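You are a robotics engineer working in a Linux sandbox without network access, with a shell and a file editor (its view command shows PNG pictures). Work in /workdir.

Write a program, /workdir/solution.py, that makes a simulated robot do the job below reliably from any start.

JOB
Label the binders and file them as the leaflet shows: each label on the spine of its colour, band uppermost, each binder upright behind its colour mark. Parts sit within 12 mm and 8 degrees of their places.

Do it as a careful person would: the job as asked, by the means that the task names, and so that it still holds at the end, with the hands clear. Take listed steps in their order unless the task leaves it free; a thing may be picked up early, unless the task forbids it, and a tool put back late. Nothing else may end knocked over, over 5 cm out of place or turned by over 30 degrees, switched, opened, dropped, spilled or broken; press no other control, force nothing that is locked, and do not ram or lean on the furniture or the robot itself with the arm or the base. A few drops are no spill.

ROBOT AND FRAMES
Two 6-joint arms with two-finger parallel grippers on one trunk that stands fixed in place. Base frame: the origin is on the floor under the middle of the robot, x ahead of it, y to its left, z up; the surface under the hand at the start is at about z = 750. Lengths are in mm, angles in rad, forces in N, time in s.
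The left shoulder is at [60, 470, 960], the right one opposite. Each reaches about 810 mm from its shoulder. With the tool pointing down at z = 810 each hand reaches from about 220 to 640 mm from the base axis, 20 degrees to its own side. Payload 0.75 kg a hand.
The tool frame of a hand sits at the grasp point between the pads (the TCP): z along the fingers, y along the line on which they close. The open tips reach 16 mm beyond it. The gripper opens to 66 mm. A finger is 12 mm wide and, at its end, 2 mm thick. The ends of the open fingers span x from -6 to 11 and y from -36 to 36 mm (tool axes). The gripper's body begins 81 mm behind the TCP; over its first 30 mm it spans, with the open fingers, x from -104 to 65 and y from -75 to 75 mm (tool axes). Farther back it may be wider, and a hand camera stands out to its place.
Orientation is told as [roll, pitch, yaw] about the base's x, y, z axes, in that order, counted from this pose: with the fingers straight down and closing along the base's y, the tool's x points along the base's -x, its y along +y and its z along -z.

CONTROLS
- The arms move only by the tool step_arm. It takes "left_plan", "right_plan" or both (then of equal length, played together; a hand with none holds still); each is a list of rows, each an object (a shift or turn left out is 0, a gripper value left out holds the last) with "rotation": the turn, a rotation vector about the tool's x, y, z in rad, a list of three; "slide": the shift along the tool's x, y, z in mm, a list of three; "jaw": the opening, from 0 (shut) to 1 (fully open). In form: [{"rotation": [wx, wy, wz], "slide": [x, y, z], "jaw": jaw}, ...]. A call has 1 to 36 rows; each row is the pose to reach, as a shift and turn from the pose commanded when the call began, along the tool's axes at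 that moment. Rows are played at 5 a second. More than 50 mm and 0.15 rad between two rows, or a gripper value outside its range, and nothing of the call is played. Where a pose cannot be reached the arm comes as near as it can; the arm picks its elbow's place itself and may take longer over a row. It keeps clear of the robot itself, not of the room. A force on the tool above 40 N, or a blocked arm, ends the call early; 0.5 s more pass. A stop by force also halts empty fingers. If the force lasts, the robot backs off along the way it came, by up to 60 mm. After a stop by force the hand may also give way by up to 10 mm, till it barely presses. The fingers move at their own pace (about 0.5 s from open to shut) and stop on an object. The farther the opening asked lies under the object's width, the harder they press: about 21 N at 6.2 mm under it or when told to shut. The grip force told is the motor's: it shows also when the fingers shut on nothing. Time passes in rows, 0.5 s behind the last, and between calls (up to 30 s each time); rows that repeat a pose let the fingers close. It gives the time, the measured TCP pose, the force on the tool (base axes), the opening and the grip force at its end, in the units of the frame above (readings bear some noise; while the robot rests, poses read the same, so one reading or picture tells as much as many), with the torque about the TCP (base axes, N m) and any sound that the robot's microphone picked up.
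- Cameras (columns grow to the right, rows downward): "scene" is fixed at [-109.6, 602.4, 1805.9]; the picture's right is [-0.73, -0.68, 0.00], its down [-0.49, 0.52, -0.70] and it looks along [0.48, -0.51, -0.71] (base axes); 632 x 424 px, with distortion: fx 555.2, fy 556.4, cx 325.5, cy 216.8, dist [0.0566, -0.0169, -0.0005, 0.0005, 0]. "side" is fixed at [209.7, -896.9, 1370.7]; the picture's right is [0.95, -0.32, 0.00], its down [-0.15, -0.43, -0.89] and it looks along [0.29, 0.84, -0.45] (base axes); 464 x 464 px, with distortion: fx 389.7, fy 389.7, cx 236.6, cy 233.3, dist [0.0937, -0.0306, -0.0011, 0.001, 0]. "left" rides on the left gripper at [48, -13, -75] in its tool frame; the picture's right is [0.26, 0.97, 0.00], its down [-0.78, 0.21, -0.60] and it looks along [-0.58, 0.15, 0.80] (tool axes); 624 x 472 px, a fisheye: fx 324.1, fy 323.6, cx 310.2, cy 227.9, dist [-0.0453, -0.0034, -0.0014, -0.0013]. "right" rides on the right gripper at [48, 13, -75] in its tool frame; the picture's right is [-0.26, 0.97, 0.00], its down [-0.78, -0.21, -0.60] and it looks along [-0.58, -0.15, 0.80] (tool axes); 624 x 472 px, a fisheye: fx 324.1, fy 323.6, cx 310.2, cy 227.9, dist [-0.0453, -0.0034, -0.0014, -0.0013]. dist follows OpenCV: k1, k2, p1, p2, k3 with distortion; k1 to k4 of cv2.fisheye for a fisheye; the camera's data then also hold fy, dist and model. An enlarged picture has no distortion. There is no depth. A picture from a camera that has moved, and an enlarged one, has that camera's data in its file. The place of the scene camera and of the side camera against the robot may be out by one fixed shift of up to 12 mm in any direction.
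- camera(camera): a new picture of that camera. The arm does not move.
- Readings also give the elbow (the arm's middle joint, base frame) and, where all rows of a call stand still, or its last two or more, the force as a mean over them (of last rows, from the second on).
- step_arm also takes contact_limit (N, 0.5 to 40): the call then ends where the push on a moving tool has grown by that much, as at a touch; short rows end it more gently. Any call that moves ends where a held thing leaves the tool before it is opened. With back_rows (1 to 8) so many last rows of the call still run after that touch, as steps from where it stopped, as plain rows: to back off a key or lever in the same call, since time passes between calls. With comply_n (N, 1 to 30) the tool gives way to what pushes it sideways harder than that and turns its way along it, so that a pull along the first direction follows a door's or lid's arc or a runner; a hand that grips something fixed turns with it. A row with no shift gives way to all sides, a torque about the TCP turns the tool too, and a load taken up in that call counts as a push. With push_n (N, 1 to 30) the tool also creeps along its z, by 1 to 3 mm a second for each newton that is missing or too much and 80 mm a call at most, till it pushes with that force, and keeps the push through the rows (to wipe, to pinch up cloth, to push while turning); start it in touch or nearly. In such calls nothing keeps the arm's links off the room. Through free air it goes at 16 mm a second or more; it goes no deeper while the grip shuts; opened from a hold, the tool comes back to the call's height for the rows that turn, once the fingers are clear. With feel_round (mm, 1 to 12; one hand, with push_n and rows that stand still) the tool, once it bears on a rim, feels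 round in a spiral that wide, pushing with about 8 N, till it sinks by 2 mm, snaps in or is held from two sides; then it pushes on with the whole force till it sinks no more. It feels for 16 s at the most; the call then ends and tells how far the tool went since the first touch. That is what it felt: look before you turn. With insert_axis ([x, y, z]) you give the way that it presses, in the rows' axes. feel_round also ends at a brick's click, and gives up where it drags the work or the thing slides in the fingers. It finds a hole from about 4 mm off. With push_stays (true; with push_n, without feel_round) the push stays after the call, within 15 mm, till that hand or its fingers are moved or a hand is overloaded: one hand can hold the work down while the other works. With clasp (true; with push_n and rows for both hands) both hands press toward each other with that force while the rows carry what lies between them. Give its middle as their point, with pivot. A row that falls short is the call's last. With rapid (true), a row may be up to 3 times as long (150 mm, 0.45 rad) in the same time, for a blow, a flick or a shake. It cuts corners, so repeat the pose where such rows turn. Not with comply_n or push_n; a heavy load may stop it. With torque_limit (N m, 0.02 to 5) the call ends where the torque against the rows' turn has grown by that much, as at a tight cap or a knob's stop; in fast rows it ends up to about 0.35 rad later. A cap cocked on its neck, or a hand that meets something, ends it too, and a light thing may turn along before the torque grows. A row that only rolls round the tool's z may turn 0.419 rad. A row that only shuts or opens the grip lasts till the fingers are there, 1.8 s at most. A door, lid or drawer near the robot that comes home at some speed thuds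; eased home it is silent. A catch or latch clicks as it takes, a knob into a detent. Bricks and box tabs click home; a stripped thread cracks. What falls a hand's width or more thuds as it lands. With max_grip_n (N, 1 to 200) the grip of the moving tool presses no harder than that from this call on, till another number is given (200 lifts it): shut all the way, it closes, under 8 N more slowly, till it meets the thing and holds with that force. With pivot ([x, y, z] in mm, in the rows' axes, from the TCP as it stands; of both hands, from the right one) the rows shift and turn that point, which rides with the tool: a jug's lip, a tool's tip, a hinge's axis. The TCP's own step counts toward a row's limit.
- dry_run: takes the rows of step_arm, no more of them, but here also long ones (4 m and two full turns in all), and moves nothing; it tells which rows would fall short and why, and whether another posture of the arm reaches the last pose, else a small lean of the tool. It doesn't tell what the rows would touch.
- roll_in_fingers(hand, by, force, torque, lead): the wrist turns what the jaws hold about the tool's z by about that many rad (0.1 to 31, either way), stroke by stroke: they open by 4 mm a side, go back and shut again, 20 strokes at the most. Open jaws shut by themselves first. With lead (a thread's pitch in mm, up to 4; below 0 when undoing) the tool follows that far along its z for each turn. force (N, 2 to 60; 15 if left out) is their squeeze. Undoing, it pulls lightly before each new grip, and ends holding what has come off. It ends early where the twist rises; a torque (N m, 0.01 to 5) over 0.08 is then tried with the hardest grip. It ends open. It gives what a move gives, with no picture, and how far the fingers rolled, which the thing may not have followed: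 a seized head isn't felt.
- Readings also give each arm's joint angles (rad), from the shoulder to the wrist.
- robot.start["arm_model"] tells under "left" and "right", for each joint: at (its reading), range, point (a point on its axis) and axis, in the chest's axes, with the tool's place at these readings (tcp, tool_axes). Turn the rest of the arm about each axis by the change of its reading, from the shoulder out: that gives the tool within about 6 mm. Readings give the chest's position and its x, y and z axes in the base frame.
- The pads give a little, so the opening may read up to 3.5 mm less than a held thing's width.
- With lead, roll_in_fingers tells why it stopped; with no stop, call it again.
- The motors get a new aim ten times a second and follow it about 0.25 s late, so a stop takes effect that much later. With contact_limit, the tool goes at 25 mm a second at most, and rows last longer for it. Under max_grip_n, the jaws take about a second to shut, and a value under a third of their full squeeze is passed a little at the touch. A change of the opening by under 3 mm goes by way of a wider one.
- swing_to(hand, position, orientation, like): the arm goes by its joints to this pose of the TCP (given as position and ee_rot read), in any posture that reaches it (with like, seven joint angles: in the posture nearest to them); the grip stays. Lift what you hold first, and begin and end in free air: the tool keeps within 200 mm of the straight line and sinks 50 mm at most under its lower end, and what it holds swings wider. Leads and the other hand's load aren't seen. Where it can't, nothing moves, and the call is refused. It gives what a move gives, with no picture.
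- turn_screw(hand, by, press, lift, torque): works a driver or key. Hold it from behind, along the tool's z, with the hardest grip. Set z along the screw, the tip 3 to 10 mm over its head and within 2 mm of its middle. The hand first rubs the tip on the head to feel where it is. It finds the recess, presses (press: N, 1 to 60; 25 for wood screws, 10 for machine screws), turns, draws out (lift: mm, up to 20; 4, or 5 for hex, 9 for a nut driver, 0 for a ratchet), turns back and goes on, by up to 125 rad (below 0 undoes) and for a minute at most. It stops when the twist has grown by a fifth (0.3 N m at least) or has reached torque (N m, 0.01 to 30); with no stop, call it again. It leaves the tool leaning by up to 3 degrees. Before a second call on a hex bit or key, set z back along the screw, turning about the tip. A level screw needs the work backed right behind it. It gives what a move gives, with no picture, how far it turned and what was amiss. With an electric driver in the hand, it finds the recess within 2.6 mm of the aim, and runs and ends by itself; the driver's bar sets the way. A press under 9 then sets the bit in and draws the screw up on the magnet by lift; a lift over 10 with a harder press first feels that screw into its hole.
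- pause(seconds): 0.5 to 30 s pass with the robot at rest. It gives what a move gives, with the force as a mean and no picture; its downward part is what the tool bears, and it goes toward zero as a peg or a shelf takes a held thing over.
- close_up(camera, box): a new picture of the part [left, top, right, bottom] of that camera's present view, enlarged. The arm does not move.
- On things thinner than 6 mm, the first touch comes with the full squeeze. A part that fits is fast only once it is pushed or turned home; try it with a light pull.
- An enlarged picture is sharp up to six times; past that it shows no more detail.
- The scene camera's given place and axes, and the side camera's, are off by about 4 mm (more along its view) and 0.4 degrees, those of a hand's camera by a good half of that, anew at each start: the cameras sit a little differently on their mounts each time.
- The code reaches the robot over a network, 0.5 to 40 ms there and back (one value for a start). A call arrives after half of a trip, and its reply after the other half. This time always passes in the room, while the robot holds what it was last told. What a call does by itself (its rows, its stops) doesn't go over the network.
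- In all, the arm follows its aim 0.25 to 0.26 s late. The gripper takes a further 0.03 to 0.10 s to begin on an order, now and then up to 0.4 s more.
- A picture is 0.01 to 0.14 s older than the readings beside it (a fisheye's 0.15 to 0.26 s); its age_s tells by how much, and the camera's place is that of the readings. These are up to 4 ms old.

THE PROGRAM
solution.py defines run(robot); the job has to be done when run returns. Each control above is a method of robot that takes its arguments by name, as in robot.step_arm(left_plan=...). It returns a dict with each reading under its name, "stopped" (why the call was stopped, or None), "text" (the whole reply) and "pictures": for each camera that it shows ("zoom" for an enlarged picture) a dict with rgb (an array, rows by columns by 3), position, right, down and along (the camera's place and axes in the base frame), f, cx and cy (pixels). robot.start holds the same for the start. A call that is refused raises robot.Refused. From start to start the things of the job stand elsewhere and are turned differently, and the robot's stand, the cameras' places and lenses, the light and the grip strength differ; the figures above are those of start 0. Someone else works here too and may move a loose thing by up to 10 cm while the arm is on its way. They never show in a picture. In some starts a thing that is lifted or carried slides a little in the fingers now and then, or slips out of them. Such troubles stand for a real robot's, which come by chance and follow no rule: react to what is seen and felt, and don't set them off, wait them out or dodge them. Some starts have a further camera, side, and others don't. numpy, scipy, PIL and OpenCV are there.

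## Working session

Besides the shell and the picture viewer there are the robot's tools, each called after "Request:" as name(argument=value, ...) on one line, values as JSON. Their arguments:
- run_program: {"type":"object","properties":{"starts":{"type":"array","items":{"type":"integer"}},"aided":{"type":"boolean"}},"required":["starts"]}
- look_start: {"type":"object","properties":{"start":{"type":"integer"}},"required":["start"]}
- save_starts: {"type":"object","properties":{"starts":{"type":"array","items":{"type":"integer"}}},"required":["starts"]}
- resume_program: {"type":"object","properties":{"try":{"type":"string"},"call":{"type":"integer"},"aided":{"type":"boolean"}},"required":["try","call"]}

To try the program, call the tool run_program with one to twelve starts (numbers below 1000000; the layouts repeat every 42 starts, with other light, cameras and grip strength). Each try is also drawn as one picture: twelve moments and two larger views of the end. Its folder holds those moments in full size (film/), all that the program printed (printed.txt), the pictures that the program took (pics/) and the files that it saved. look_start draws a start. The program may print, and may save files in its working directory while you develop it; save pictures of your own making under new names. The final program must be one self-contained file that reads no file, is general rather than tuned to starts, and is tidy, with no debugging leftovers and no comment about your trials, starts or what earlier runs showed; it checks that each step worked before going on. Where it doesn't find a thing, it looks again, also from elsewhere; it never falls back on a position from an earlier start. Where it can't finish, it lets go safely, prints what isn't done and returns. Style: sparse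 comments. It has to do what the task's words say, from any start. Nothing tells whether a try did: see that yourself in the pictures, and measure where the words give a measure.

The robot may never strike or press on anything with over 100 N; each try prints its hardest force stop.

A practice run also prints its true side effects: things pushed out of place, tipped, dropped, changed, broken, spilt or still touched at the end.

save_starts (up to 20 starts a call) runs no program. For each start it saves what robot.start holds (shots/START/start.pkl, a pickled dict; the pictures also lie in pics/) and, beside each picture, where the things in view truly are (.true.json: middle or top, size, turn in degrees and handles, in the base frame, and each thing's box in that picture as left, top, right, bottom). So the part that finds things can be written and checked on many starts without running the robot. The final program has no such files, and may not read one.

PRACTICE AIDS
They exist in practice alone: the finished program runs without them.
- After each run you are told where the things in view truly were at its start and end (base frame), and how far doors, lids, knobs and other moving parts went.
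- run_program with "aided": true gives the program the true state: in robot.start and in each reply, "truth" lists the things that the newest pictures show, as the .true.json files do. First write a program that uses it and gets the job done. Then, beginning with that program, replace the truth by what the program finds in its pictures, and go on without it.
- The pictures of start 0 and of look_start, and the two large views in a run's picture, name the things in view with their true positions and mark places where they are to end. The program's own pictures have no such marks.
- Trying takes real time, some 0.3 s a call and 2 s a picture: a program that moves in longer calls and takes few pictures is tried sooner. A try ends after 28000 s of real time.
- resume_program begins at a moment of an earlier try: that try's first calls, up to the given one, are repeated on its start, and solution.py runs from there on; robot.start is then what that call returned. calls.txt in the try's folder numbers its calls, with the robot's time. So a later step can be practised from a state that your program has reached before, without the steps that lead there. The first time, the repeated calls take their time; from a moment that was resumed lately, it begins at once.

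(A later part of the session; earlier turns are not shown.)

```bash
cd /workdir; cat src/50_plan.py; cat src/70_job.py
```

```text
# ----------------------------------------------------------------- planning

FINGER_BALLS = np.array([(3.5, 2, 11, 5), (2, 6, -2, 9), (0, 11, -18, 14), (-2, 17, -38, 20), (-2, 18, -62, 25)], float)
HAND_BALLS = np.array([(x, y, -93, 17) for x in (-22, 6) for y in (-60, -30, 0, 30, 60)]
                      + [(43, -12, -83, 25), (43, 12, -83, 25), (-60, 0, -122, 28), (-92, 0, -122, 28),
                         (0, 0, -125, 38), (0, 0, -160, 38), (0, 0, -200, 42)], float)
BINDER_BALLS = np.array([(x, 0, z, 12) for x in np.linspace(-103, 103, 8) for z in np.linspace(-160, -8, 6)])
ROOM = [box(np.eye(4), *span) for span in (
    ((-500, -1500, 0), (1500, 1500, TABLE)),
    ((-300, -650, 0), (182, 650, 835)),
    ((0, 410, 0), (125, 530, 1000)), ((0, -530, 0), (125, -410, 1000)),
    ((650, -320, 0), (1500, 900, 1040)), ((780, -320, 0), (1500, 900, 1200)),
    ((380, 560, 0), (1500, 1200, 830)),
    ((640, -1200, 0), (1500, -320, 900)), ((300, -1200, 0), (1500, -640, 900)), ((720, -1200, 0), (1500, -640, 1200)))]


def balls(arm, q, opening, load=None, fingers=True):
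    """Balls that cover the forearm, the hand and the binder that it holds."""
    elbow, T = chain(arm.side, q)[0], arm.fk(q)
    wrist = T[:, :3, 3] - HAND * T[:, :3, 2]
    local = [HAND_BALLS]
    if fingers:
        local += [(FINGER_BALLS + (0, opening / 2, 0, 0)) * (1, s, 1, 1) for s in (1, -1)]
    if load is not None:
        local.append(np.c_[apply(load, BINDER_BALLS[:, :3]), BINDER_BALLS[:, 3]])
    local = np.vstack(local)
    forearm = elbow[:, None] + (wrist - elbow)[:, None] * np.linspace(0.3, 0.85, 4)[:, None]
    return np.concatenate([apply(T, local[:, :3]), forearm], 1), np.r_[local[:, 3], [40] * 4]


def gaps(centres, radii, boxes):
    out = []
    for T, half in boxes:
        beyond = np.abs((centres - T[:3, 3]) @ T[:3, :3]) - half
        out.append((norm(np.maximum(beyond, 0), axis=-1) + np.minimum(beyond.max(-1), 0) - radii).min(-1))
    return np.stack(out, -1)


def comfort(arm, poses, boxes, opening=30, load=None, fingers=True):
    """Above 0 where the arm can go through the poses, and the higher the more room it has."""
    q = arm.ik(poses)
    room = min(slack(q).min() / 0.35, (q[:, 4].min() - 0.25) / 0.3)
    if room < 0 or (len(q) > 1 and np.abs(np.diff(q, axis=0)).max() > 2.5):
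        return min(room, -0.01)
    return min(room, gaps(*balls(arm, q, opening, load, fingers), boxes).min() / 25, 1.0)


def lever(arm, poses):
    """How far the held binder's middle is out from under the grip."""
    return norm((poses[:, :3, :3] @ apply(arm.load, (0, 0, -84)))[:, :2], axis=1)


def route(arm, goal, boxes, margin=28):
    """Joint angles that lead clear of the boxes to the goal, with a carried binder hanging from the grip."""
    ends = np.array([arm.q, goal])
    end_poses = arm.fk(ends)

    def measures(q):
        room = gaps(*balls(arm, q, arm.opening, arm.load), boxes)
        return room if arm.load is None else np.c_[room, margin + max(45, lever(arm, end_poses).min() + 10) - lever(arm, arm.fk(q))]

    at_ends = measures(ends)

    def free(q):
        away = norm(arm.fk(q)[:, None, :3, 3] - end_poses[:, :3, 3], axis=2) + 60 * np.abs(q[:, None] - ends).max(2)
        needed = np.minimum(margin, (at_ends - 3 + margin / 190 * np.maximum(away[..., None] - 20, 0)).min(1))
        return (measures(q) >= needed).all(1)

    def shortest(nodes, neighbours, known):
        cost = (np.abs(nodes[:, None] - nodes) * (2.5, 2.2, 1.8, 1, 1.2, 1)).max(2) + 0.05
        linked = cost.argsort(1).argsort(1) <= neighbours
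        cost *= linked | linked.T
        for (a, b), passable in known.items():
            cost[a, b] = cost[b, a] = cost[a, b] * passable
        for _ in range(600):
            before, way = dijkstra(cost, indices=0, return_predecessors=True)[1], [1]
            if before[1] < 0:
                return None
            while way[0]:
                way.insert(0, before[way[0]])
            for a, b in zip(way, way[1:]):
                if (a, b) not in known:
                    known[a, b] = free(np.linspace(nodes[a], nodes[b], int(np.abs(nodes[b] - nodes[a]).max() / 0.04) + 2)).all()
                    cost[a, b] = cost[b, a] = cost[a, b] * known[a, b]
            if all(known[pair] for pair in zip(way, way[1:])):
                return nodes[way[1:]]
        return None

    random, known = np.random.default_rng(1), {}
    q = arm.ik([shift(-back, 0, up) @ T for T in end_poses for up in (0, 50, 100, 160) for back in (0, 60, 130) if up or back])
    nodes = np.vstack([ends, q[(slack(q) > 0.03) & free(q)]])
    for scatter in (15, 50, 90, 130, 170, 170):
        way = shortest(nodes, max(16, 40 - len(nodes)), known)
        if way is not None:
            return shortest(np.vstack([ends, way[:-1]]), len(way), {}) if len(way) > 1 else way
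        t = np.clip(random.uniform(-0.2, 1.2, (600, 1)), 0, 1)
        T = arm.fk(ends[0] + t * (ends[1] - ends[0]))
        T[:300, :3, :3] = rot(2, random.normal(size=300) * scatter / 70) @ end_poses[(t[:300, 0] > 0.5).astype(int), :3, :3]
        T[:, :3, 3] += (random.normal(size=(600, 3)) * (0.7, 0.7, 0.8) + (-0.2, 0, 0.8)) * (scatter + 35)
        q = arm.ik(T)
        q = q[slack(q) > 0.06]
        nodes = np.vstack([nodes, random.permutation(q[free(q)])[:80]])
    if margin > 10:
        return route(arm, goal, boxes, margin - 9)
    raise NoWay(f'the {arm.side} arm finds no free way')


def viewpoint(arm, points, boxes, distance, avoid, seed, slant):
    """A tool pose from which the open hand's camera sees the points, away from the given places."""
    random, middle, n = np.random.default_rng(seed), points.mean(0), 1500
    toward = np.c_[random.normal(size=(n, 2)) * (0.4 - 0.3 * norm(slant)), -np.ones(n)] + random.choice([-1, 1], (n, 1)) * slant
    toward /= norm(toward, axis=1)[:, None]
    across = np.cross(toward, rot(2, random.uniform(-np.pi, np.pi, n))[:, 0])
    across /= norm(across, axis=1)[:, None]
    T = np.tile(np.eye(4), (n, 1, 1))
    T[:, :3, :3] = np.stack([np.cross(across, toward), across, toward], -1) @ rot(1, random.uniform(0.15, 0.45, n))
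    T[:, :3, 3] = middle - toward * distance * random.uniform(0.9, 1.15, (n, 1)) - T[:, :3, :3] @ arm.mount[:3, 3]
    q = arm.ik(T)
    usable = (slack(q) > 0.15) & (q[:, 4] > 0.4) & (gaps(*balls(arm, q, 66), boxes).min(1) > 30)
    T, q = T[usable], q[usable]
    if not len(T):
        raise Trouble(f'the {arm.side} hand finds no place to look from')
    view = arm.blank_view(arm.widest or arm.opening)
    shown = sample(view.clear, view.project(apply(inv(T @ arm.mount), points))).mean(1)
    score = shown - 0.08 * np.abs(q - arm.q).max(1)
    for k, tool in enumerate(T):
        score[k] -= hidden(apply(tool, arm.mount[:3, 3]), points[::4], boxes[len(ROOM):]).mean()
    for place in avoid:
        score += np.minimum(norm(T[:, :2, 3] - place[:2, 3], axis=1), 0.7 * distance) / distance
    return T[np.argmax(score)]


def viewpoint_with_load(arm, near, edges, blockers, boxes, avoid, seed):
    """A tool pose close to near from which many of the edges show past the held binder."""
    random, n = np.random.default_rng(seed), 2500
    spread = np.linspace(0, 1.3, n)[:, None] * (random.normal(size=(n, 6)) + (0, 0, 0, -0.6, 0, 0.5))
    T = np.tile(near, (n, 1, 1))
    T[:, :3, :3] = Rotation.from_rotvec(spread[:, :3] * (0.2, 0.2, 0)).as_matrix() @ rot(2, spread[:, 2] * 1.2) @ near[:3, :3]
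    T[:, :3, 3] += spread[:, 3:] * (120, 120, 60)
    q = arm.ik(T)
    usable = (slack(q) > 0.1) & (q[:, 4] > 0.3) & (lever(arm, T) < max(40, lever(arm, near[None])[0]))
    usable[usable] = gaps(*balls(arm, q[usable], arm.opening, arm.load), boxes).min(1) > 25
    T, q = np.concatenate([near[None], T[usable][:400]]), np.vstack([arm.ik(near), q[usable][:400]])
    view = arm.blank_view(arm.opening)
    counts = np.array([(view.shows(inv(camera), edges) & ~hidden(camera[:3, 3], edges[:, :3], blockers)).sum()
                       for camera in T @ arm.mount])
    to_near, from_here = ((np.abs(q - end) * (1.5, 1, 0.7, 1, 1, 0.6)).max(1) for end in (q[0], arm.q))
    score = np.minimum(counts / 65, 1) - 0.45 * to_near - 0.25 * from_here
    for place in avoid:
        score += np.minimum(norm(T[:, :3, 3] - place[:3, 3], axis=1), 120) / 120
    best = np.argmax(score); DBG('  look past', usable.sum(), 3 * counts[0], 3 * counts[best], T[best, :3, 3] - near[:3, 3], np.degrees(q[best] - q[0]))
    return T[np.argmax(score)]


TIP = shift(-3.7, 0, -15.3)


def lifted(T, height):
    return shift(z=height) @ T


def backed(T, distance):
    return T @ shift(z=-distance)


def spine_grip(lean):
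    return grasp((0, 0, -23), lean) @ TIP


def label_grip(lean):
    return grasp((-19, 0, -4.5), lean) @ TIP


def tipped(binder, angle):
    """A binder on the table, turned from spine up toward upright about its lower hole-end corner."""
    return binder @ shift(-111, 0, -168) @ pose(rot(1, -angle)) @ shift(111, 0, 168)


ENTRIES = ([(-98, 92), (-80, 48)], [(-84, 142), (-60, 87), (-40, 50)], [(-14, 209), (-14, 127), (-14, 52)])


def entry_poses(holder, k, entry):
    return [holder @ shift(0, y, z) @ slot_place(k) for y, z in entry + [(3, 48), (3, 22), (0, -1)]]


def top_grips(alongs, leans, depth):
    """Grips on a binder's top edge that keep the hand's body off it."""
    grips = [TOP_EDGE @ grasp((along, 0, -depth), lean, flip) @ TIP
             for along in alongs for lean in np.radians(leans) for flip in (False, True)]
    return [G for G in grips if gaps(apply(G, HAND_BALLS[:, :3]), HAND_BALLS[:, 3], [binder_box(np.eye(4))]) > 6]


def best_of(options):
    """Of (room, cost, ...) tuples, the cheapest one among those with room enough."""
    return max(options, key=lambda option: min(option[0], 0.7) - option[1])


def by_cost(costs, things):
    return ((costs[k], things[k]) for k in np.argsort(costs, kind='stable'))


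def first_good(options):
    """As best_of, for options that come cheapest first."""
    best = next(options)
    for option in options:
        if min(best[0], 0.7) - best[1] >= 0.7 - option[1]:
            break
        best = best_of([best, option])
    return best


def binder_room(T, boxes):
    return gaps(apply(T, BINDER_BALLS[:, :3]), BINDER_BALLS[:, 3], boxes[1:]).min() / 25


TIPPING_GRIPS = top_grips([-45], [20, 35, 50], 28)
FILING_GRIPS = top_grips([0, -22, 22, -45, 45], range(-60, 61, 15), 24)
WALL_GRIPS = {side: [flat(111 * side, 12, 50, np.pi / 2) @ grasp((0, 0, 0), lean, flip) @ TIP
                     for lean in (0.6, 0.8, 1.0) for flip in (False, True)] for side in (1, -1)}
TIPPING = np.radians([0, 12, 24, 36, 48])


# ------------------------------------------------------------------ choices
# Of hand, grip and place; each gives (room, cost, ...).

class Planner(Scene):

    def spine_choice(self, colour, station):
        boxes, binder = self.obstacles((colour,)), self.binders[colour]
        inward = -binder[:3, 0] * np.sign(binder[0, 0])
        exits = [[lifted(binder, 60), shift(*inward * back + 190 * Z) @ binder] for back in (40, 110, 180)]
        options = []
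        for k, way in enumerate(exits if in_sorter(binder) else [[lifted(binder, 40)]]):
            for lean in (0.15, 0.3, 0.45, 0.6):
                for arm in (self.left, self.right)[:1 + (binder[1, 3] < 0)]:
                    room = min(comfort(arm, poses @ spine_grip(lean), boxes, 36, fingers=False)
                               for poses in ([binder, *way], [station, lifted(station, 70)]))
                    options.append((room, 0.2 * abs(lean - 0.3) + 0.02 * k, arm, spine_grip(lean), way))
        return best_of(options)

    def label_choice(self, colour, station):
        boxes = self.obstacles((colour,))
        options = []
        for arm in self.arms.values():
            for lean in np.radians([8, 15, 22, 30, 37]):
                source = self.block @ label_place(self.labels[colour]) @ label_grip(lean)
                target = station @ shift(LABEL_ON_SPINE) @ label_grip(lean)
                room = min(comfort(arm, [source, lifted(source, 45)], boxes + [binder_box(station)], fingers=False),
                           comfort(arm, [target, lifted(target, 50)], boxes))
                options.append((room, 0.3 * abs(lean - 0.3) + 0.02 * (arm is self.left), arm, label_grip(lean)))
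        return best_of(options)

    def press_choice(self, colour, station):
        place, boxes = station @ shift(LABEL_ON_SPINE), self.obstacles((colour,))
        return best_of((comfort(self.right, [place @ G, lifted(place @ G, 60)], boxes), 0.1 * apart(self.right.pose, place @ G)[1], G)
                       for G in (grasp((0, 0, 0), 0, flip) @ TIP for flip in (False, True)))

    def tipping_choice(self, colour, station):
        boxes = self.obstacles((colour,))
        room = min(binder_room(T, boxes) for T in (station, tipped(station, TIPPING[-1])))
        return best_of((min(room, comfort(self.right, [backed(station @ G, 60)] + [tipped(station, a) @ G for a in TIPPING], boxes, 40)),
                        0.2 * abs(G[2, 2] + 0.57) + 0.05 * (G[2, 0] < 0), G) for G in TIPPING_GRIPS)

    def station_room(self, colour, station, *more):
        """How well the work that is left can be done on a binder that stands spine up here."""
        room = 1
        for choice in (self.tipping_choice, *more, *[self.press_choice] * (colour not in self.stuck),
                       *[self.label_choice] * (colour in self.labels)):
            if room > 0:
                room = min(room, choice(colour, station)[0])
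        return room

    def station_choice(self, colour):
        places = grid([250, 280, 320], np.arange(-140, 21, 40), STAND_TOP, np.radians([-95, -78, -60]))
        return first_good((self.station_room(colour, flat(*place), self.spine_choice), cost, flat(*place))
                          for cost, place in by_cost(np.hypot(places[:, 0] - 255, places[:, 1] + 60) / 1000, places))

    def badly_placed(self, colour):
        room = self.station_room(colour, self.binders[colour])
        return room < 0.1 and self.station_choice(colour)[0] > room + 0.4

    def filing_choice(self, colour, holder):
        boxes = self.obstacles((colour, 'holder', *self.filed))
        filled = [box(holder, (-112, -90, 0), (112, 90, 213))]
        ways = [np.array(entry_poses(holder, self.marks[colour], entry)) for entry in ENTRIES]
        clear = []
        for way in ways:
            front = apply(way[:2], BINDER_BALLS[:, :3]).reshape(-1, 3)
            front = front[apply(inv(holder), front)[:, 1] < -100]
            clear.append(gaps(front, 12, boxes[1:]).min() / 25 if len(front) else 1)
        pairs = [(k, G) for k in range(len(ENTRIES)) for G in FILING_GRIPS]
        ahead = apply(inv(np.array([ways[k][0] @ G for k, G in pairs]) @ self.right.mount), [apply(holder, (0, 0, 100))])[:, 0]
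        costs = 0.25 * np.maximum(np.arccos(ahead[:, 2] / norm(ahead, axis=1)) - 0.5, 0)
        costs += [0.04 * k + abs(G[2, 3] + 84) / 500 + 0.15 * abs(G[2, 2]) for k, G in pairs]
        return first_good((min(clear[k], comfort(self.right, [*ways[k] @ G, backed(ways[k][-1] @ G, 45)], boxes + filled, fingers=False)),
                           cost, G, ENTRIES[k]) for cost, (k, G) in by_cost(costs, pairs))

    def drag_choice(self, target):
        """How to hold the holder's near wall, to draw it over the table to the target."""
        boxes = self.obstacles(('holder', *self.filed))
        own = holder_boxes(np.eye(4)) + [binder_box(slot_place(self.marks[colour])) for colour in self.filed]
        feet = np.array([(x, y, 30) for x in (-112, 0, 112) for y in (-92, 0, 92)])
        way = np.array([self.holder] + line_of_poses(self.holder, target, 40, 0.2))
        free = gaps(apply(way, feet), 0, boxes[1:])
        clear = 1 if (free >= np.minimum(np.minimum(free[0], free[-1] if self.home is not None else 15), 15) - 2).all() else -1
        return best_of((min(clear, (gaps(apply(G, HAND_BALLS[:, :3]), HAND_BALLS[:, 3], own).min() + 8) / 25,
                            comfort(self.right, np.concatenate([backed(way[:1] @ G, 55), way @ G, backed(way[-1:] @ G, 55)]), boxes, 24)),
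                        0.1 * abs(G[2, 2] + 0.7), G) for G in WALL_GRIPS[self.near_side])

    def pull_choice(self, colours):
        """Where to draw the holder so that the right hand reaches the slots of these colours."""
        axis, straight = self.holder[:3, 0] * self.near_side, (SHOULDER['right'] - self.holder[:3, 3]) * (1, 1, 0)

        def option(far, way):
            target = shift(*way * far / norm(way)) @ self.holder
            room = self.drag_choice(target)[0]
            for colour in colours:
                if room > 0:
                    room = min(room, self.filing_choice(colour, target)[0])
            return room, far / 400, target

        return first_good(option(far, way) for far in range(30, 220, 15) for way in (axis, axis + straight / norm(straight), straight))

    def top_room(self, colour, place, G):
        return comfort(self.right, [lifted(place @ G, 40), place @ G, backed(place @ G, 60)], self.obstacles((colour,)), 40)

    def upright_choice(self, colour, first):
        """Where to set the binder down upright from the first grip, to take it up with the one for filing."""
        second, entry = self.filing_choice(colour, self.holder)[2:]
        before_slot = self.right.ik(entry_poses(self.holder, self.marks[colour], entry)[0] @ second)
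        places = np.array([flat(*place) @ UPRIGHT for place in
                           grid([260, 310, 370], np.arange(-320, -39, 56), UPRIGHT_TOP, np.radians(np.arange(-180, 180, 20)))])
        travel = 1.5 * np.abs(self.right.ik(places @ second) - before_slot).max(1)
        travel += np.abs(self.right.ik(places @ first) - self.right.ik(self.binders[colour] @ first)).max(1)
        boxes = self.obstacles((colour,))
        return first_good((min(binder_room(T, boxes), self.top_room(colour, T, first), self.top_room(colour, T, second)), cost, T)
                          for cost, T in by_cost(travel / 12, places))

    def free_places(self, arm):
        """Where the held binder can be stood on the table, nearest first."""
        held, boxes = arm.pose @ arm.load, self.obstacles()
        frame, height = (np.eye(4), STAND_TOP) if held[2, 2] > held[2, 0] else (UPRIGHT, UPRIGHT_TOP)
        now = held @ inv(frame)
        places = np.array([flat(*place) @ frame for place in around(level(now, height), 280, 35, 1.2, 0.4)])
        for _, T in by_cost(np.abs(arm.ik(places @ inv(arm.load)) - arm.q).sum(1), places):
            if binder_room(T, boxes) > 1 and comfort(arm, [lifted(T, 35) @ inv(arm.load), backed(T @ inv(arm.load), 60)], boxes) > 0.4:
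                yield T
```

```bash
cd /workdir; cat src/60_scene.py
```

```text
# -------------------------------------------------------------------- scene

SURVEYS = {
    'binders': [(370, 280, 1190, 0, 0.1), (370, 180, 1180, 0, 0.1), (370, 400, 1180, 0, 0.1), (300, 300, 1130, 0, 0.35)],
    'block': [(340, -120, 1100, 0.4, 0.12), (330, -50, 1080, 0.6, 0.15), (380, -180, 1120, 0.2, 0.2)],
    'holder': [(370, -400, 1220, 0, 0.2), (380, -330, 1210, 0, 0.25), (400, -490, 1210, 0, 0.25), (300, -400, 1150, 0, 0.3)]}
REST = {'left': grasp((330, 430, 1170), 0.2), 'right': grasp((330, -470, 1180), 0.2)}


def grid(xs, ys, z, yaws):
    return np.stack(np.meshgrid(xs, ys, z, yaws), -1).reshape(-1, 4)


def around(T, far, grain, turn, turn_step):
    steps, turns = np.arange(-far, far + 1, grain), np.arange(-turn, turn + 1e-6, turn_step)
    return grid(T[0, 3] + steps, T[1, 3] + steps, T[2, 3], yaw_of(T) + turns)


def level(T, z):
    return flat(T[0, 3], T[1, 3], z, yaw_of(T))


def spine_up(T):
    return T[2, 2] > 0.95


def in_sorter(T):
    return T[2, 3] > STAND_TOP + 4


class Scene:
    """Where things are, as the hand cameras last showed them."""

    def __init__(self, robot):
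        self.robot = robot
        self.arms = {side: Arm(robot, side) for side in SHOULDER}
        self.left, self.right = self.arms['left'], self.arms['right']
        self.block = self.holder = self.sorter = None
        self.home, self.near_side = None, 1
        self.binders, self.labels, self.seen_by, self.last_seen = {}, {}, {}, {}
        self.laid, self.stuck, self.filed = set(), set(), set()
        self.marks = {colour: k for k, colour in enumerate(LEAFLET_MARKS)}

    def obstacles(self, without=()):
        boxes = list(ROOM)
        if self.sorter is not None and 'sorter' not in without:
            boxes.append(box(self.sorter, (-90, -142, 0), (90, 142, 50)))
        if self.block is not None and 'block' not in without:
            boxes += [box(self.block, (-33, -115, -60), (33, 115, 0)), box(self.block, (-59, -100, -2), (0, 100, 0))]
        if self.holder is not None and 'holder' not in without:
            boxes += holder_boxes(self.holder)
        boxes += [binder_box(T) for colour, T in self.binders.items() if colour not in without and colour not in self.filed]
        return boxes + [binder_box(self.slot(colour), 3) for colour in self.filed if colour not in without]

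    def slot(self, colour):
        return self.holder @ slot_place(self.marks[colour])

    def other(self, arm):
        return self.right if arm is self.left else self.left

    def go(self, arm, goal, jaw=None, without=()):
        other, boxes = self.other(arm), self.obstacles(without)
        centres, radii = balls(other, other.q[None], other.opening)
        boxes += [box(shift(*c), -np.full(3, r), np.full(3, r)) for c, r in zip(centres[0, 9:], radii[9:])]
        q = arm.ik(goal)
        if slack(q) < -0.08:
            raise Trouble(f'the {arm.side} arm does not reach there')
        pace = (40, 0.13) if arm.load is None else (30, 0.1)
        arm.follow(route(arm, q, boxes), *pace, jaw=jaw)

    def rest(self, arm):
        if apart(arm.pose, REST[arm.side])[0] > 60:
            self.go(arm, REST[arm.side])

    def survey_views(self, arm, thing):
        for x, y, z, yaw, lean in SURVEYS[thing]:
            self.go(arm, flat(x, y, z, yaw) @ grasp((0, 0, 0), lean), arm.widest)
            yield arm.view()

    def calibrate(self, arm):
        """Finds how the camera sits on the hand from the outline of the open fingers."""
        side, best = arm.side, None
        for x, y, yaw in ((300, 330, 0.9), (290, 230, 1.2), (300, 420, 0.0)):
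            sign = 1 if side == 'left' else -1
            self.go(arm, flat(x, sign * y, 1080, -sign * yaw) @ grasp((0, 0, 0), -0.3), jaw=66)
            fit = arm.picture().fit(finger_edges(arm.opening), lambda x: inv(MOUNT[side] @ nudged(x)),
                                             np.diag(np.square([2, 2, 3, 0.004, 0.004, 0.004])), (22, 12, 6, 3))
            DBG('mount', side, fit.x[:3], round(fit.share, 2))
            if best is None or fit.share > best.share:
                best = fit
            if best.share > 0.62:
                break
        arm.mount = MOUNT[side] @ nudged(best.x)

    def blockers(self, without=()):
        boxes = [binder_box(T, -1) for colour, T in self.binders.items() if colour not in without and colour not in self.filed]
        return boxes + [binder_box(self.slot(colour), 5) for colour in self.filed if colour not in without]

    def guesses(self, arm, view, name, was, patches, places, grain=8, keep=4):
        """Where a level thing may be, and by how much that may be out: as it was, near there, and by a search."""
        if was is not None:
            if self.seen_by.get(name) is arm:
                yield [was], 4
            yield [was @ shift(x, y) for x in (0, -11, 11) for y in (0, -9, 9, -18, 18)], 10
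        if places is None:
            places = around(was, 128, grain, 0.6, grain / 110)
        yield [flat(*place[:2], places[0, 2], place[3]) for place in view.search(arm.camera, patches, places, grain, keep)], 21

    def see_binder(self, arm, view, colour, places=None):
        """Looks for a binder that stands spine up."""
        was = self.binders.get(colour)
        height = SORTER_TOP if was is None else was[2, 3]

        def model(T, eye):
            return binder_edges(colour, eye, 100 if height == SORTER_TOP else 168), self.blockers((colour,))

        for guesses, doubt in self.guesses(arm, view, colour, was, spine_patches(colour), places):
            fit = arm.locate(view, guesses, model, (doubt, doubt, 0.7, 0.03, 0.004, doubt / 250))
            if fit is None:
                continue
            ring = norm(fit.edges[:, :2] - (-71, 0), axis=1) < 8
            across = fit.agree[np.abs(fit.edges[:, 3]) < 0.5].sum()
            DBG('binder', colour, doubt, fit.count, round(fit.share, 2), fit.agree[ring].sum(), across, round(fit.strain), view=view, fit=fit, arm=arm, name=colour + ' binder')
            if fit.count >= 35 and fit.share > 0.6 and across >= 8 and (was is not None or fit.agree[ring].sum() >= 14):
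                self.binders[colour], self.seen_by[colour] = level(arm.believe(fit), height), arm
                return True
        return False

    def see_upright(self, arm, view, colour, anywhere=False):
        """Looks for a binder that stands upright on the table."""
        def model(T, eye):
            return upright_edges(colour, eye), self.blockers((colour,))

        for guesses, doubt in self.guesses(arm, view, colour, self.binders[colour] @ TOP_EDGE, upright_patches(colour), None):
            if doubt > 10 and not anywhere:
                break
            fit = arm.locate(view, guesses, model, (doubt, doubt, 0.7, 0.004, 0.004, doubt / 250))
            if fit is not None:
                DBG('upright', colour, doubt, fit.count, round(fit.share, 2), round(fit.strain), fit.place[:2, 3], view=view, fit=fit, arm=arm)
            if fit is not None and fit.count >= 45 and fit.share > 0.6:
                self.binders[colour], self.seen_by[colour] = level(arm.believe(fit), UPRIGHT_TOP) @ UPRIGHT, arm
                return True
        return False

    def look_at_upright(self, arm, colour):
        top = self.binders[colour] @ TOP_EDGE
        points = apply(top, patch([-95, -30, 30, 95], [-14, 14], [5, -110, -215], '', 0)[0])
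        return self.look_at(arm, points, 300, lambda view: self.see_upright(arm, view, colour, True), slant=0.7 * top[:3, 1])

    def see_standing(self, arm, view, colour):
        return (self.see_binder if spine_up(self.binders[colour]) else self.see_upright)(arm, view, colour)

    def label_offset(self, arm, view, colour):
        """Where the label lies on its binder's spine, seen from the place that it is meant for."""
        place = self.binders[colour] @ shift(LABEL_ON_SPINE)
        fit = arm.locate(view, [place @ shift(x) for x in (0, -12, 12)], lambda T, eye: (field_edges(colour, 2), ()),
                         (10, 6, 0.2, 0.002, 0.002, 0.15))
        DBG('label', colour, fit.count, round(fit.share, 2), (inv(place) @ fit.place)[:2, 3], np.degrees(yaw_of(inv(place) @ fit.place)).round(1), view=view, fit=fit, arm=arm)
        if fit.count < 35 or fit.share < 0.6:
            raise Trouble(f'the {colour} label does not show on its spine')
        return inv(place) @ fit.place

    def find_binder(self, colour):
        if self.find_binders([colour]):
            raise Trouble(f'the {colour} binder is not to be seen')

    def find_binders(self, colours):
        places = grid(np.arange(330, 660, 8), np.arange(20, 620, 8), SORTER_TOP, np.arange(-0.8, 0.81, 0.08))
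        missing = list(colours)
        for colour in colours:
            self.binders.pop(colour, None)
        for view in self.survey_views(self.left, 'binders'):
            missing = [c for c in missing if not self.see_binder(self.left, view, c, places)]
            if not missing:
                break
        return missing

    def read_labels(self, arm, view, block):
        """Which colour lies in which of the block's rows."""
        colours = list(LEAFLET_MARKS)
        bands = np.array([apply(block @ label_place(k), patch([20, 24, 28], [-4, 0, 4], 0, '', 0)[0]) for k in range(6)])
        pixels = view.project(apply(inv(arm.camera), bands))
        seen = np.median(sample(view.lab, pixels), axis=1)
        misfit = np.abs(wrap(np.arctan2(seen[:, 2], seen[:, 1])[:, None] - np.radians([TINTS[c][2] for c in colours])))
        shown = sample(view.clear, pixels).all(1)
        rows, picks = linear_sum_assignment(misfit ** 2 * shown[:, None])
        if shown.sum() >= 5 and misfit[rows, picks][shown].max() < 0.45:
            return {colours[j]: k for k, j in zip(rows, picks)}
        return None

    def see_block(self, arm, view, places=None, again=False):
        for wide in (False, True):
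            if wide:
                places = around(self.block, 120, 8, 0.6, 0.075) if places is None else places
                found = view.search(arm.camera, block_patches(self.labels), places, 8)
                guesses = [flat(*place[:2], BLOCK_TOP, place[3]) for place in found]
            else:
                guesses = [] if self.block is None else [self.block]
            labels = self.labels
            if self.block is None and wide:
                labels = self.read_labels(arm, view, flat(*found[0]))
                if labels is None:
                    return False
            fit = arm.locate(view, guesses, lambda T, eye: (block_edges(labels), self.blockers()),
                             None if again and not wide else (20, 20, 0.3, 0.002, 0.002, 0.08))
            if fit is None:
                continue
            DBG('block', wide, fit.count, round(fit.share, 2), round(fit.strain), view=view, fit=fit, arm=arm, name='label block')
            if fit.count >= 50 and fit.share > 0.6:
                self.block, self.labels = level(arm.believe(fit), BLOCK_TOP), labels
                return True
        return False

    def find_block(self):
        places = grid(np.arange(300, 690, 8), np.arange(-300, 200, 8), BLOCK_TOP, np.arange(-1.0, 1.01, 0.08))
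        if not any(self.see_block(self.right, view, places) for view in self.survey_views(self.right, 'block')):
            raise Trouble('the label block is not to be seen')

    def look_at(self, arm, points, distance, see, avoid=(), slant=(0, 0, 0)):
        """Tries one viewpoint after another until see(view) succeeds."""
        tried = list(avoid)
        for attempt in range(3):
            tried.append(viewpoint(arm, points, self.obstacles(), distance * (1 + 0.2 * attempt), tried, attempt, slant))
            self.go(arm, tried[-1], arm.widest)
            if see(arm.view()):
                return True
        return False

    def look_at_block(self, arm, avoid=(), again=False):
        points = apply(self.block, patch([-50, -15, 25], np.linspace(-105, 105, 7), 1, '', 0)[0])
        if not self.look_at(arm, points, 300, lambda view: self.see_block(arm, view, again=again), avoid):
            self.find_block()

    def align(self, arm):
        """Sees the block from two places, which tells how the hand is turned against the readings."""
        for _ in range(3):
            self.look_at_block(arm, [arm.pose], True)
            DBG('error', arm.side, arm.error * np.r_[[1000] * 6, 1, 1, 1], np.sqrt(np.diag(arm.doubt))[5] * 1000)
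            if arm.doubt[5, 5] < 0.02 ** 2:
                break

    def holder_blockers(self, T, without=None):
        return holder_cores(T) + [binder_box(T @ slot_place(self.marks[c]), 6) for c in self.filed if c != without]

    def see_holder(self, view, places=None, glimpse=False):
        """Looks for the holder; a glimpse, past a held binder, only has to agree with the last sight of it."""
        arm, edges = self.right, holder_edges()
        for guesses, doubt in self.guesses(arm, view, 'holder', self.holder, holder_patches(), places, 12, 12):
            fit = arm.locate(view, guesses, lambda T, eye: (edges, self.holder_blockers(T)),
                             None if glimpse else (doubt, doubt, 0.3, 0.002, 0.002, doubt / 250))
            if fit is not None:
                DBG('holder', 'glimpse' if glimpse else doubt, fit.count, round(fit.share, 2), round(fit.strain), view=view, fit=fit, arm=arm, name='binder holder')
            if fit is not None and fit.count >= (30 if glimpse else 70) and fit.share > 0.55:
                self.holder, self.seen_by['holder'] = level(arm.believe(fit), TABLE), arm
                return True
            if glimpse:
                return fit is None or fit.shown.sum() < 50 or fit.share > 0.35
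        return False

    def look_past_binder(self, near):
        """Sees the holder from a pose close to the given one, with a binder in the right hand."""
        arm, tried = self.right, []
        edges, blockers = moved(self.holder, holder_edges()[::3]), self.holder_blockers(self.holder)
        for attempt in range(4):
            tried.append(viewpoint_with_load(arm, near, edges, blockers, self.obstacles(), tried, attempt))
            try:
                self.go(arm, tried[-1])
            except NoWay:
                continue
            if self.see_holder(arm.view(top=True)):
                return True
        return False

    def see_filed(self, view, colour):
        """Where a binder stands, seen from the place that it is meant for."""
        top = self.slot(colour) @ TOP_EDGE
        fit = self.right.locate(view, [top @ shift(0, y, z) for z in (0, 20) for y in (0, -6, 6)],
                                lambda T, eye: (upright_edges(colour, eye), self.holder_blockers(self.holder, colour)),
                                (5, 4, 4, 0.02, 0.04, 0.02))
        if fit is None:
            return None
        off = inv(top) @ fit.place
        DBG('filed', colour, fit.count, round(fit.share, 2), off[:3, 3], np.degrees(rotvec(off)), view=view, fit=fit, arm=self.right)
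        return off if fit.count >= 30 and fit.share > 0.45 else None

    def look_at_holder(self, avoid=()):
        points = apply(self.holder, [(x, y, z) for x in (-110, -40, 40, 110) for y, z in DIVIDER[[0, 3, 5, 7, 9]]])
        return self.look_at(self.right, points, 290, self.see_holder, avoid)

    def find_holder(self):
        places = grid(np.arange(350, 760, 12), np.arange(-640, -190, 12), TABLE, np.arange(-np.pi, np.pi, 0.13))
        if not any(self.see_holder(view, places) for view in self.survey_views(self.right, 'holder')):
            raise Trouble('the holder is not to be seen')
```

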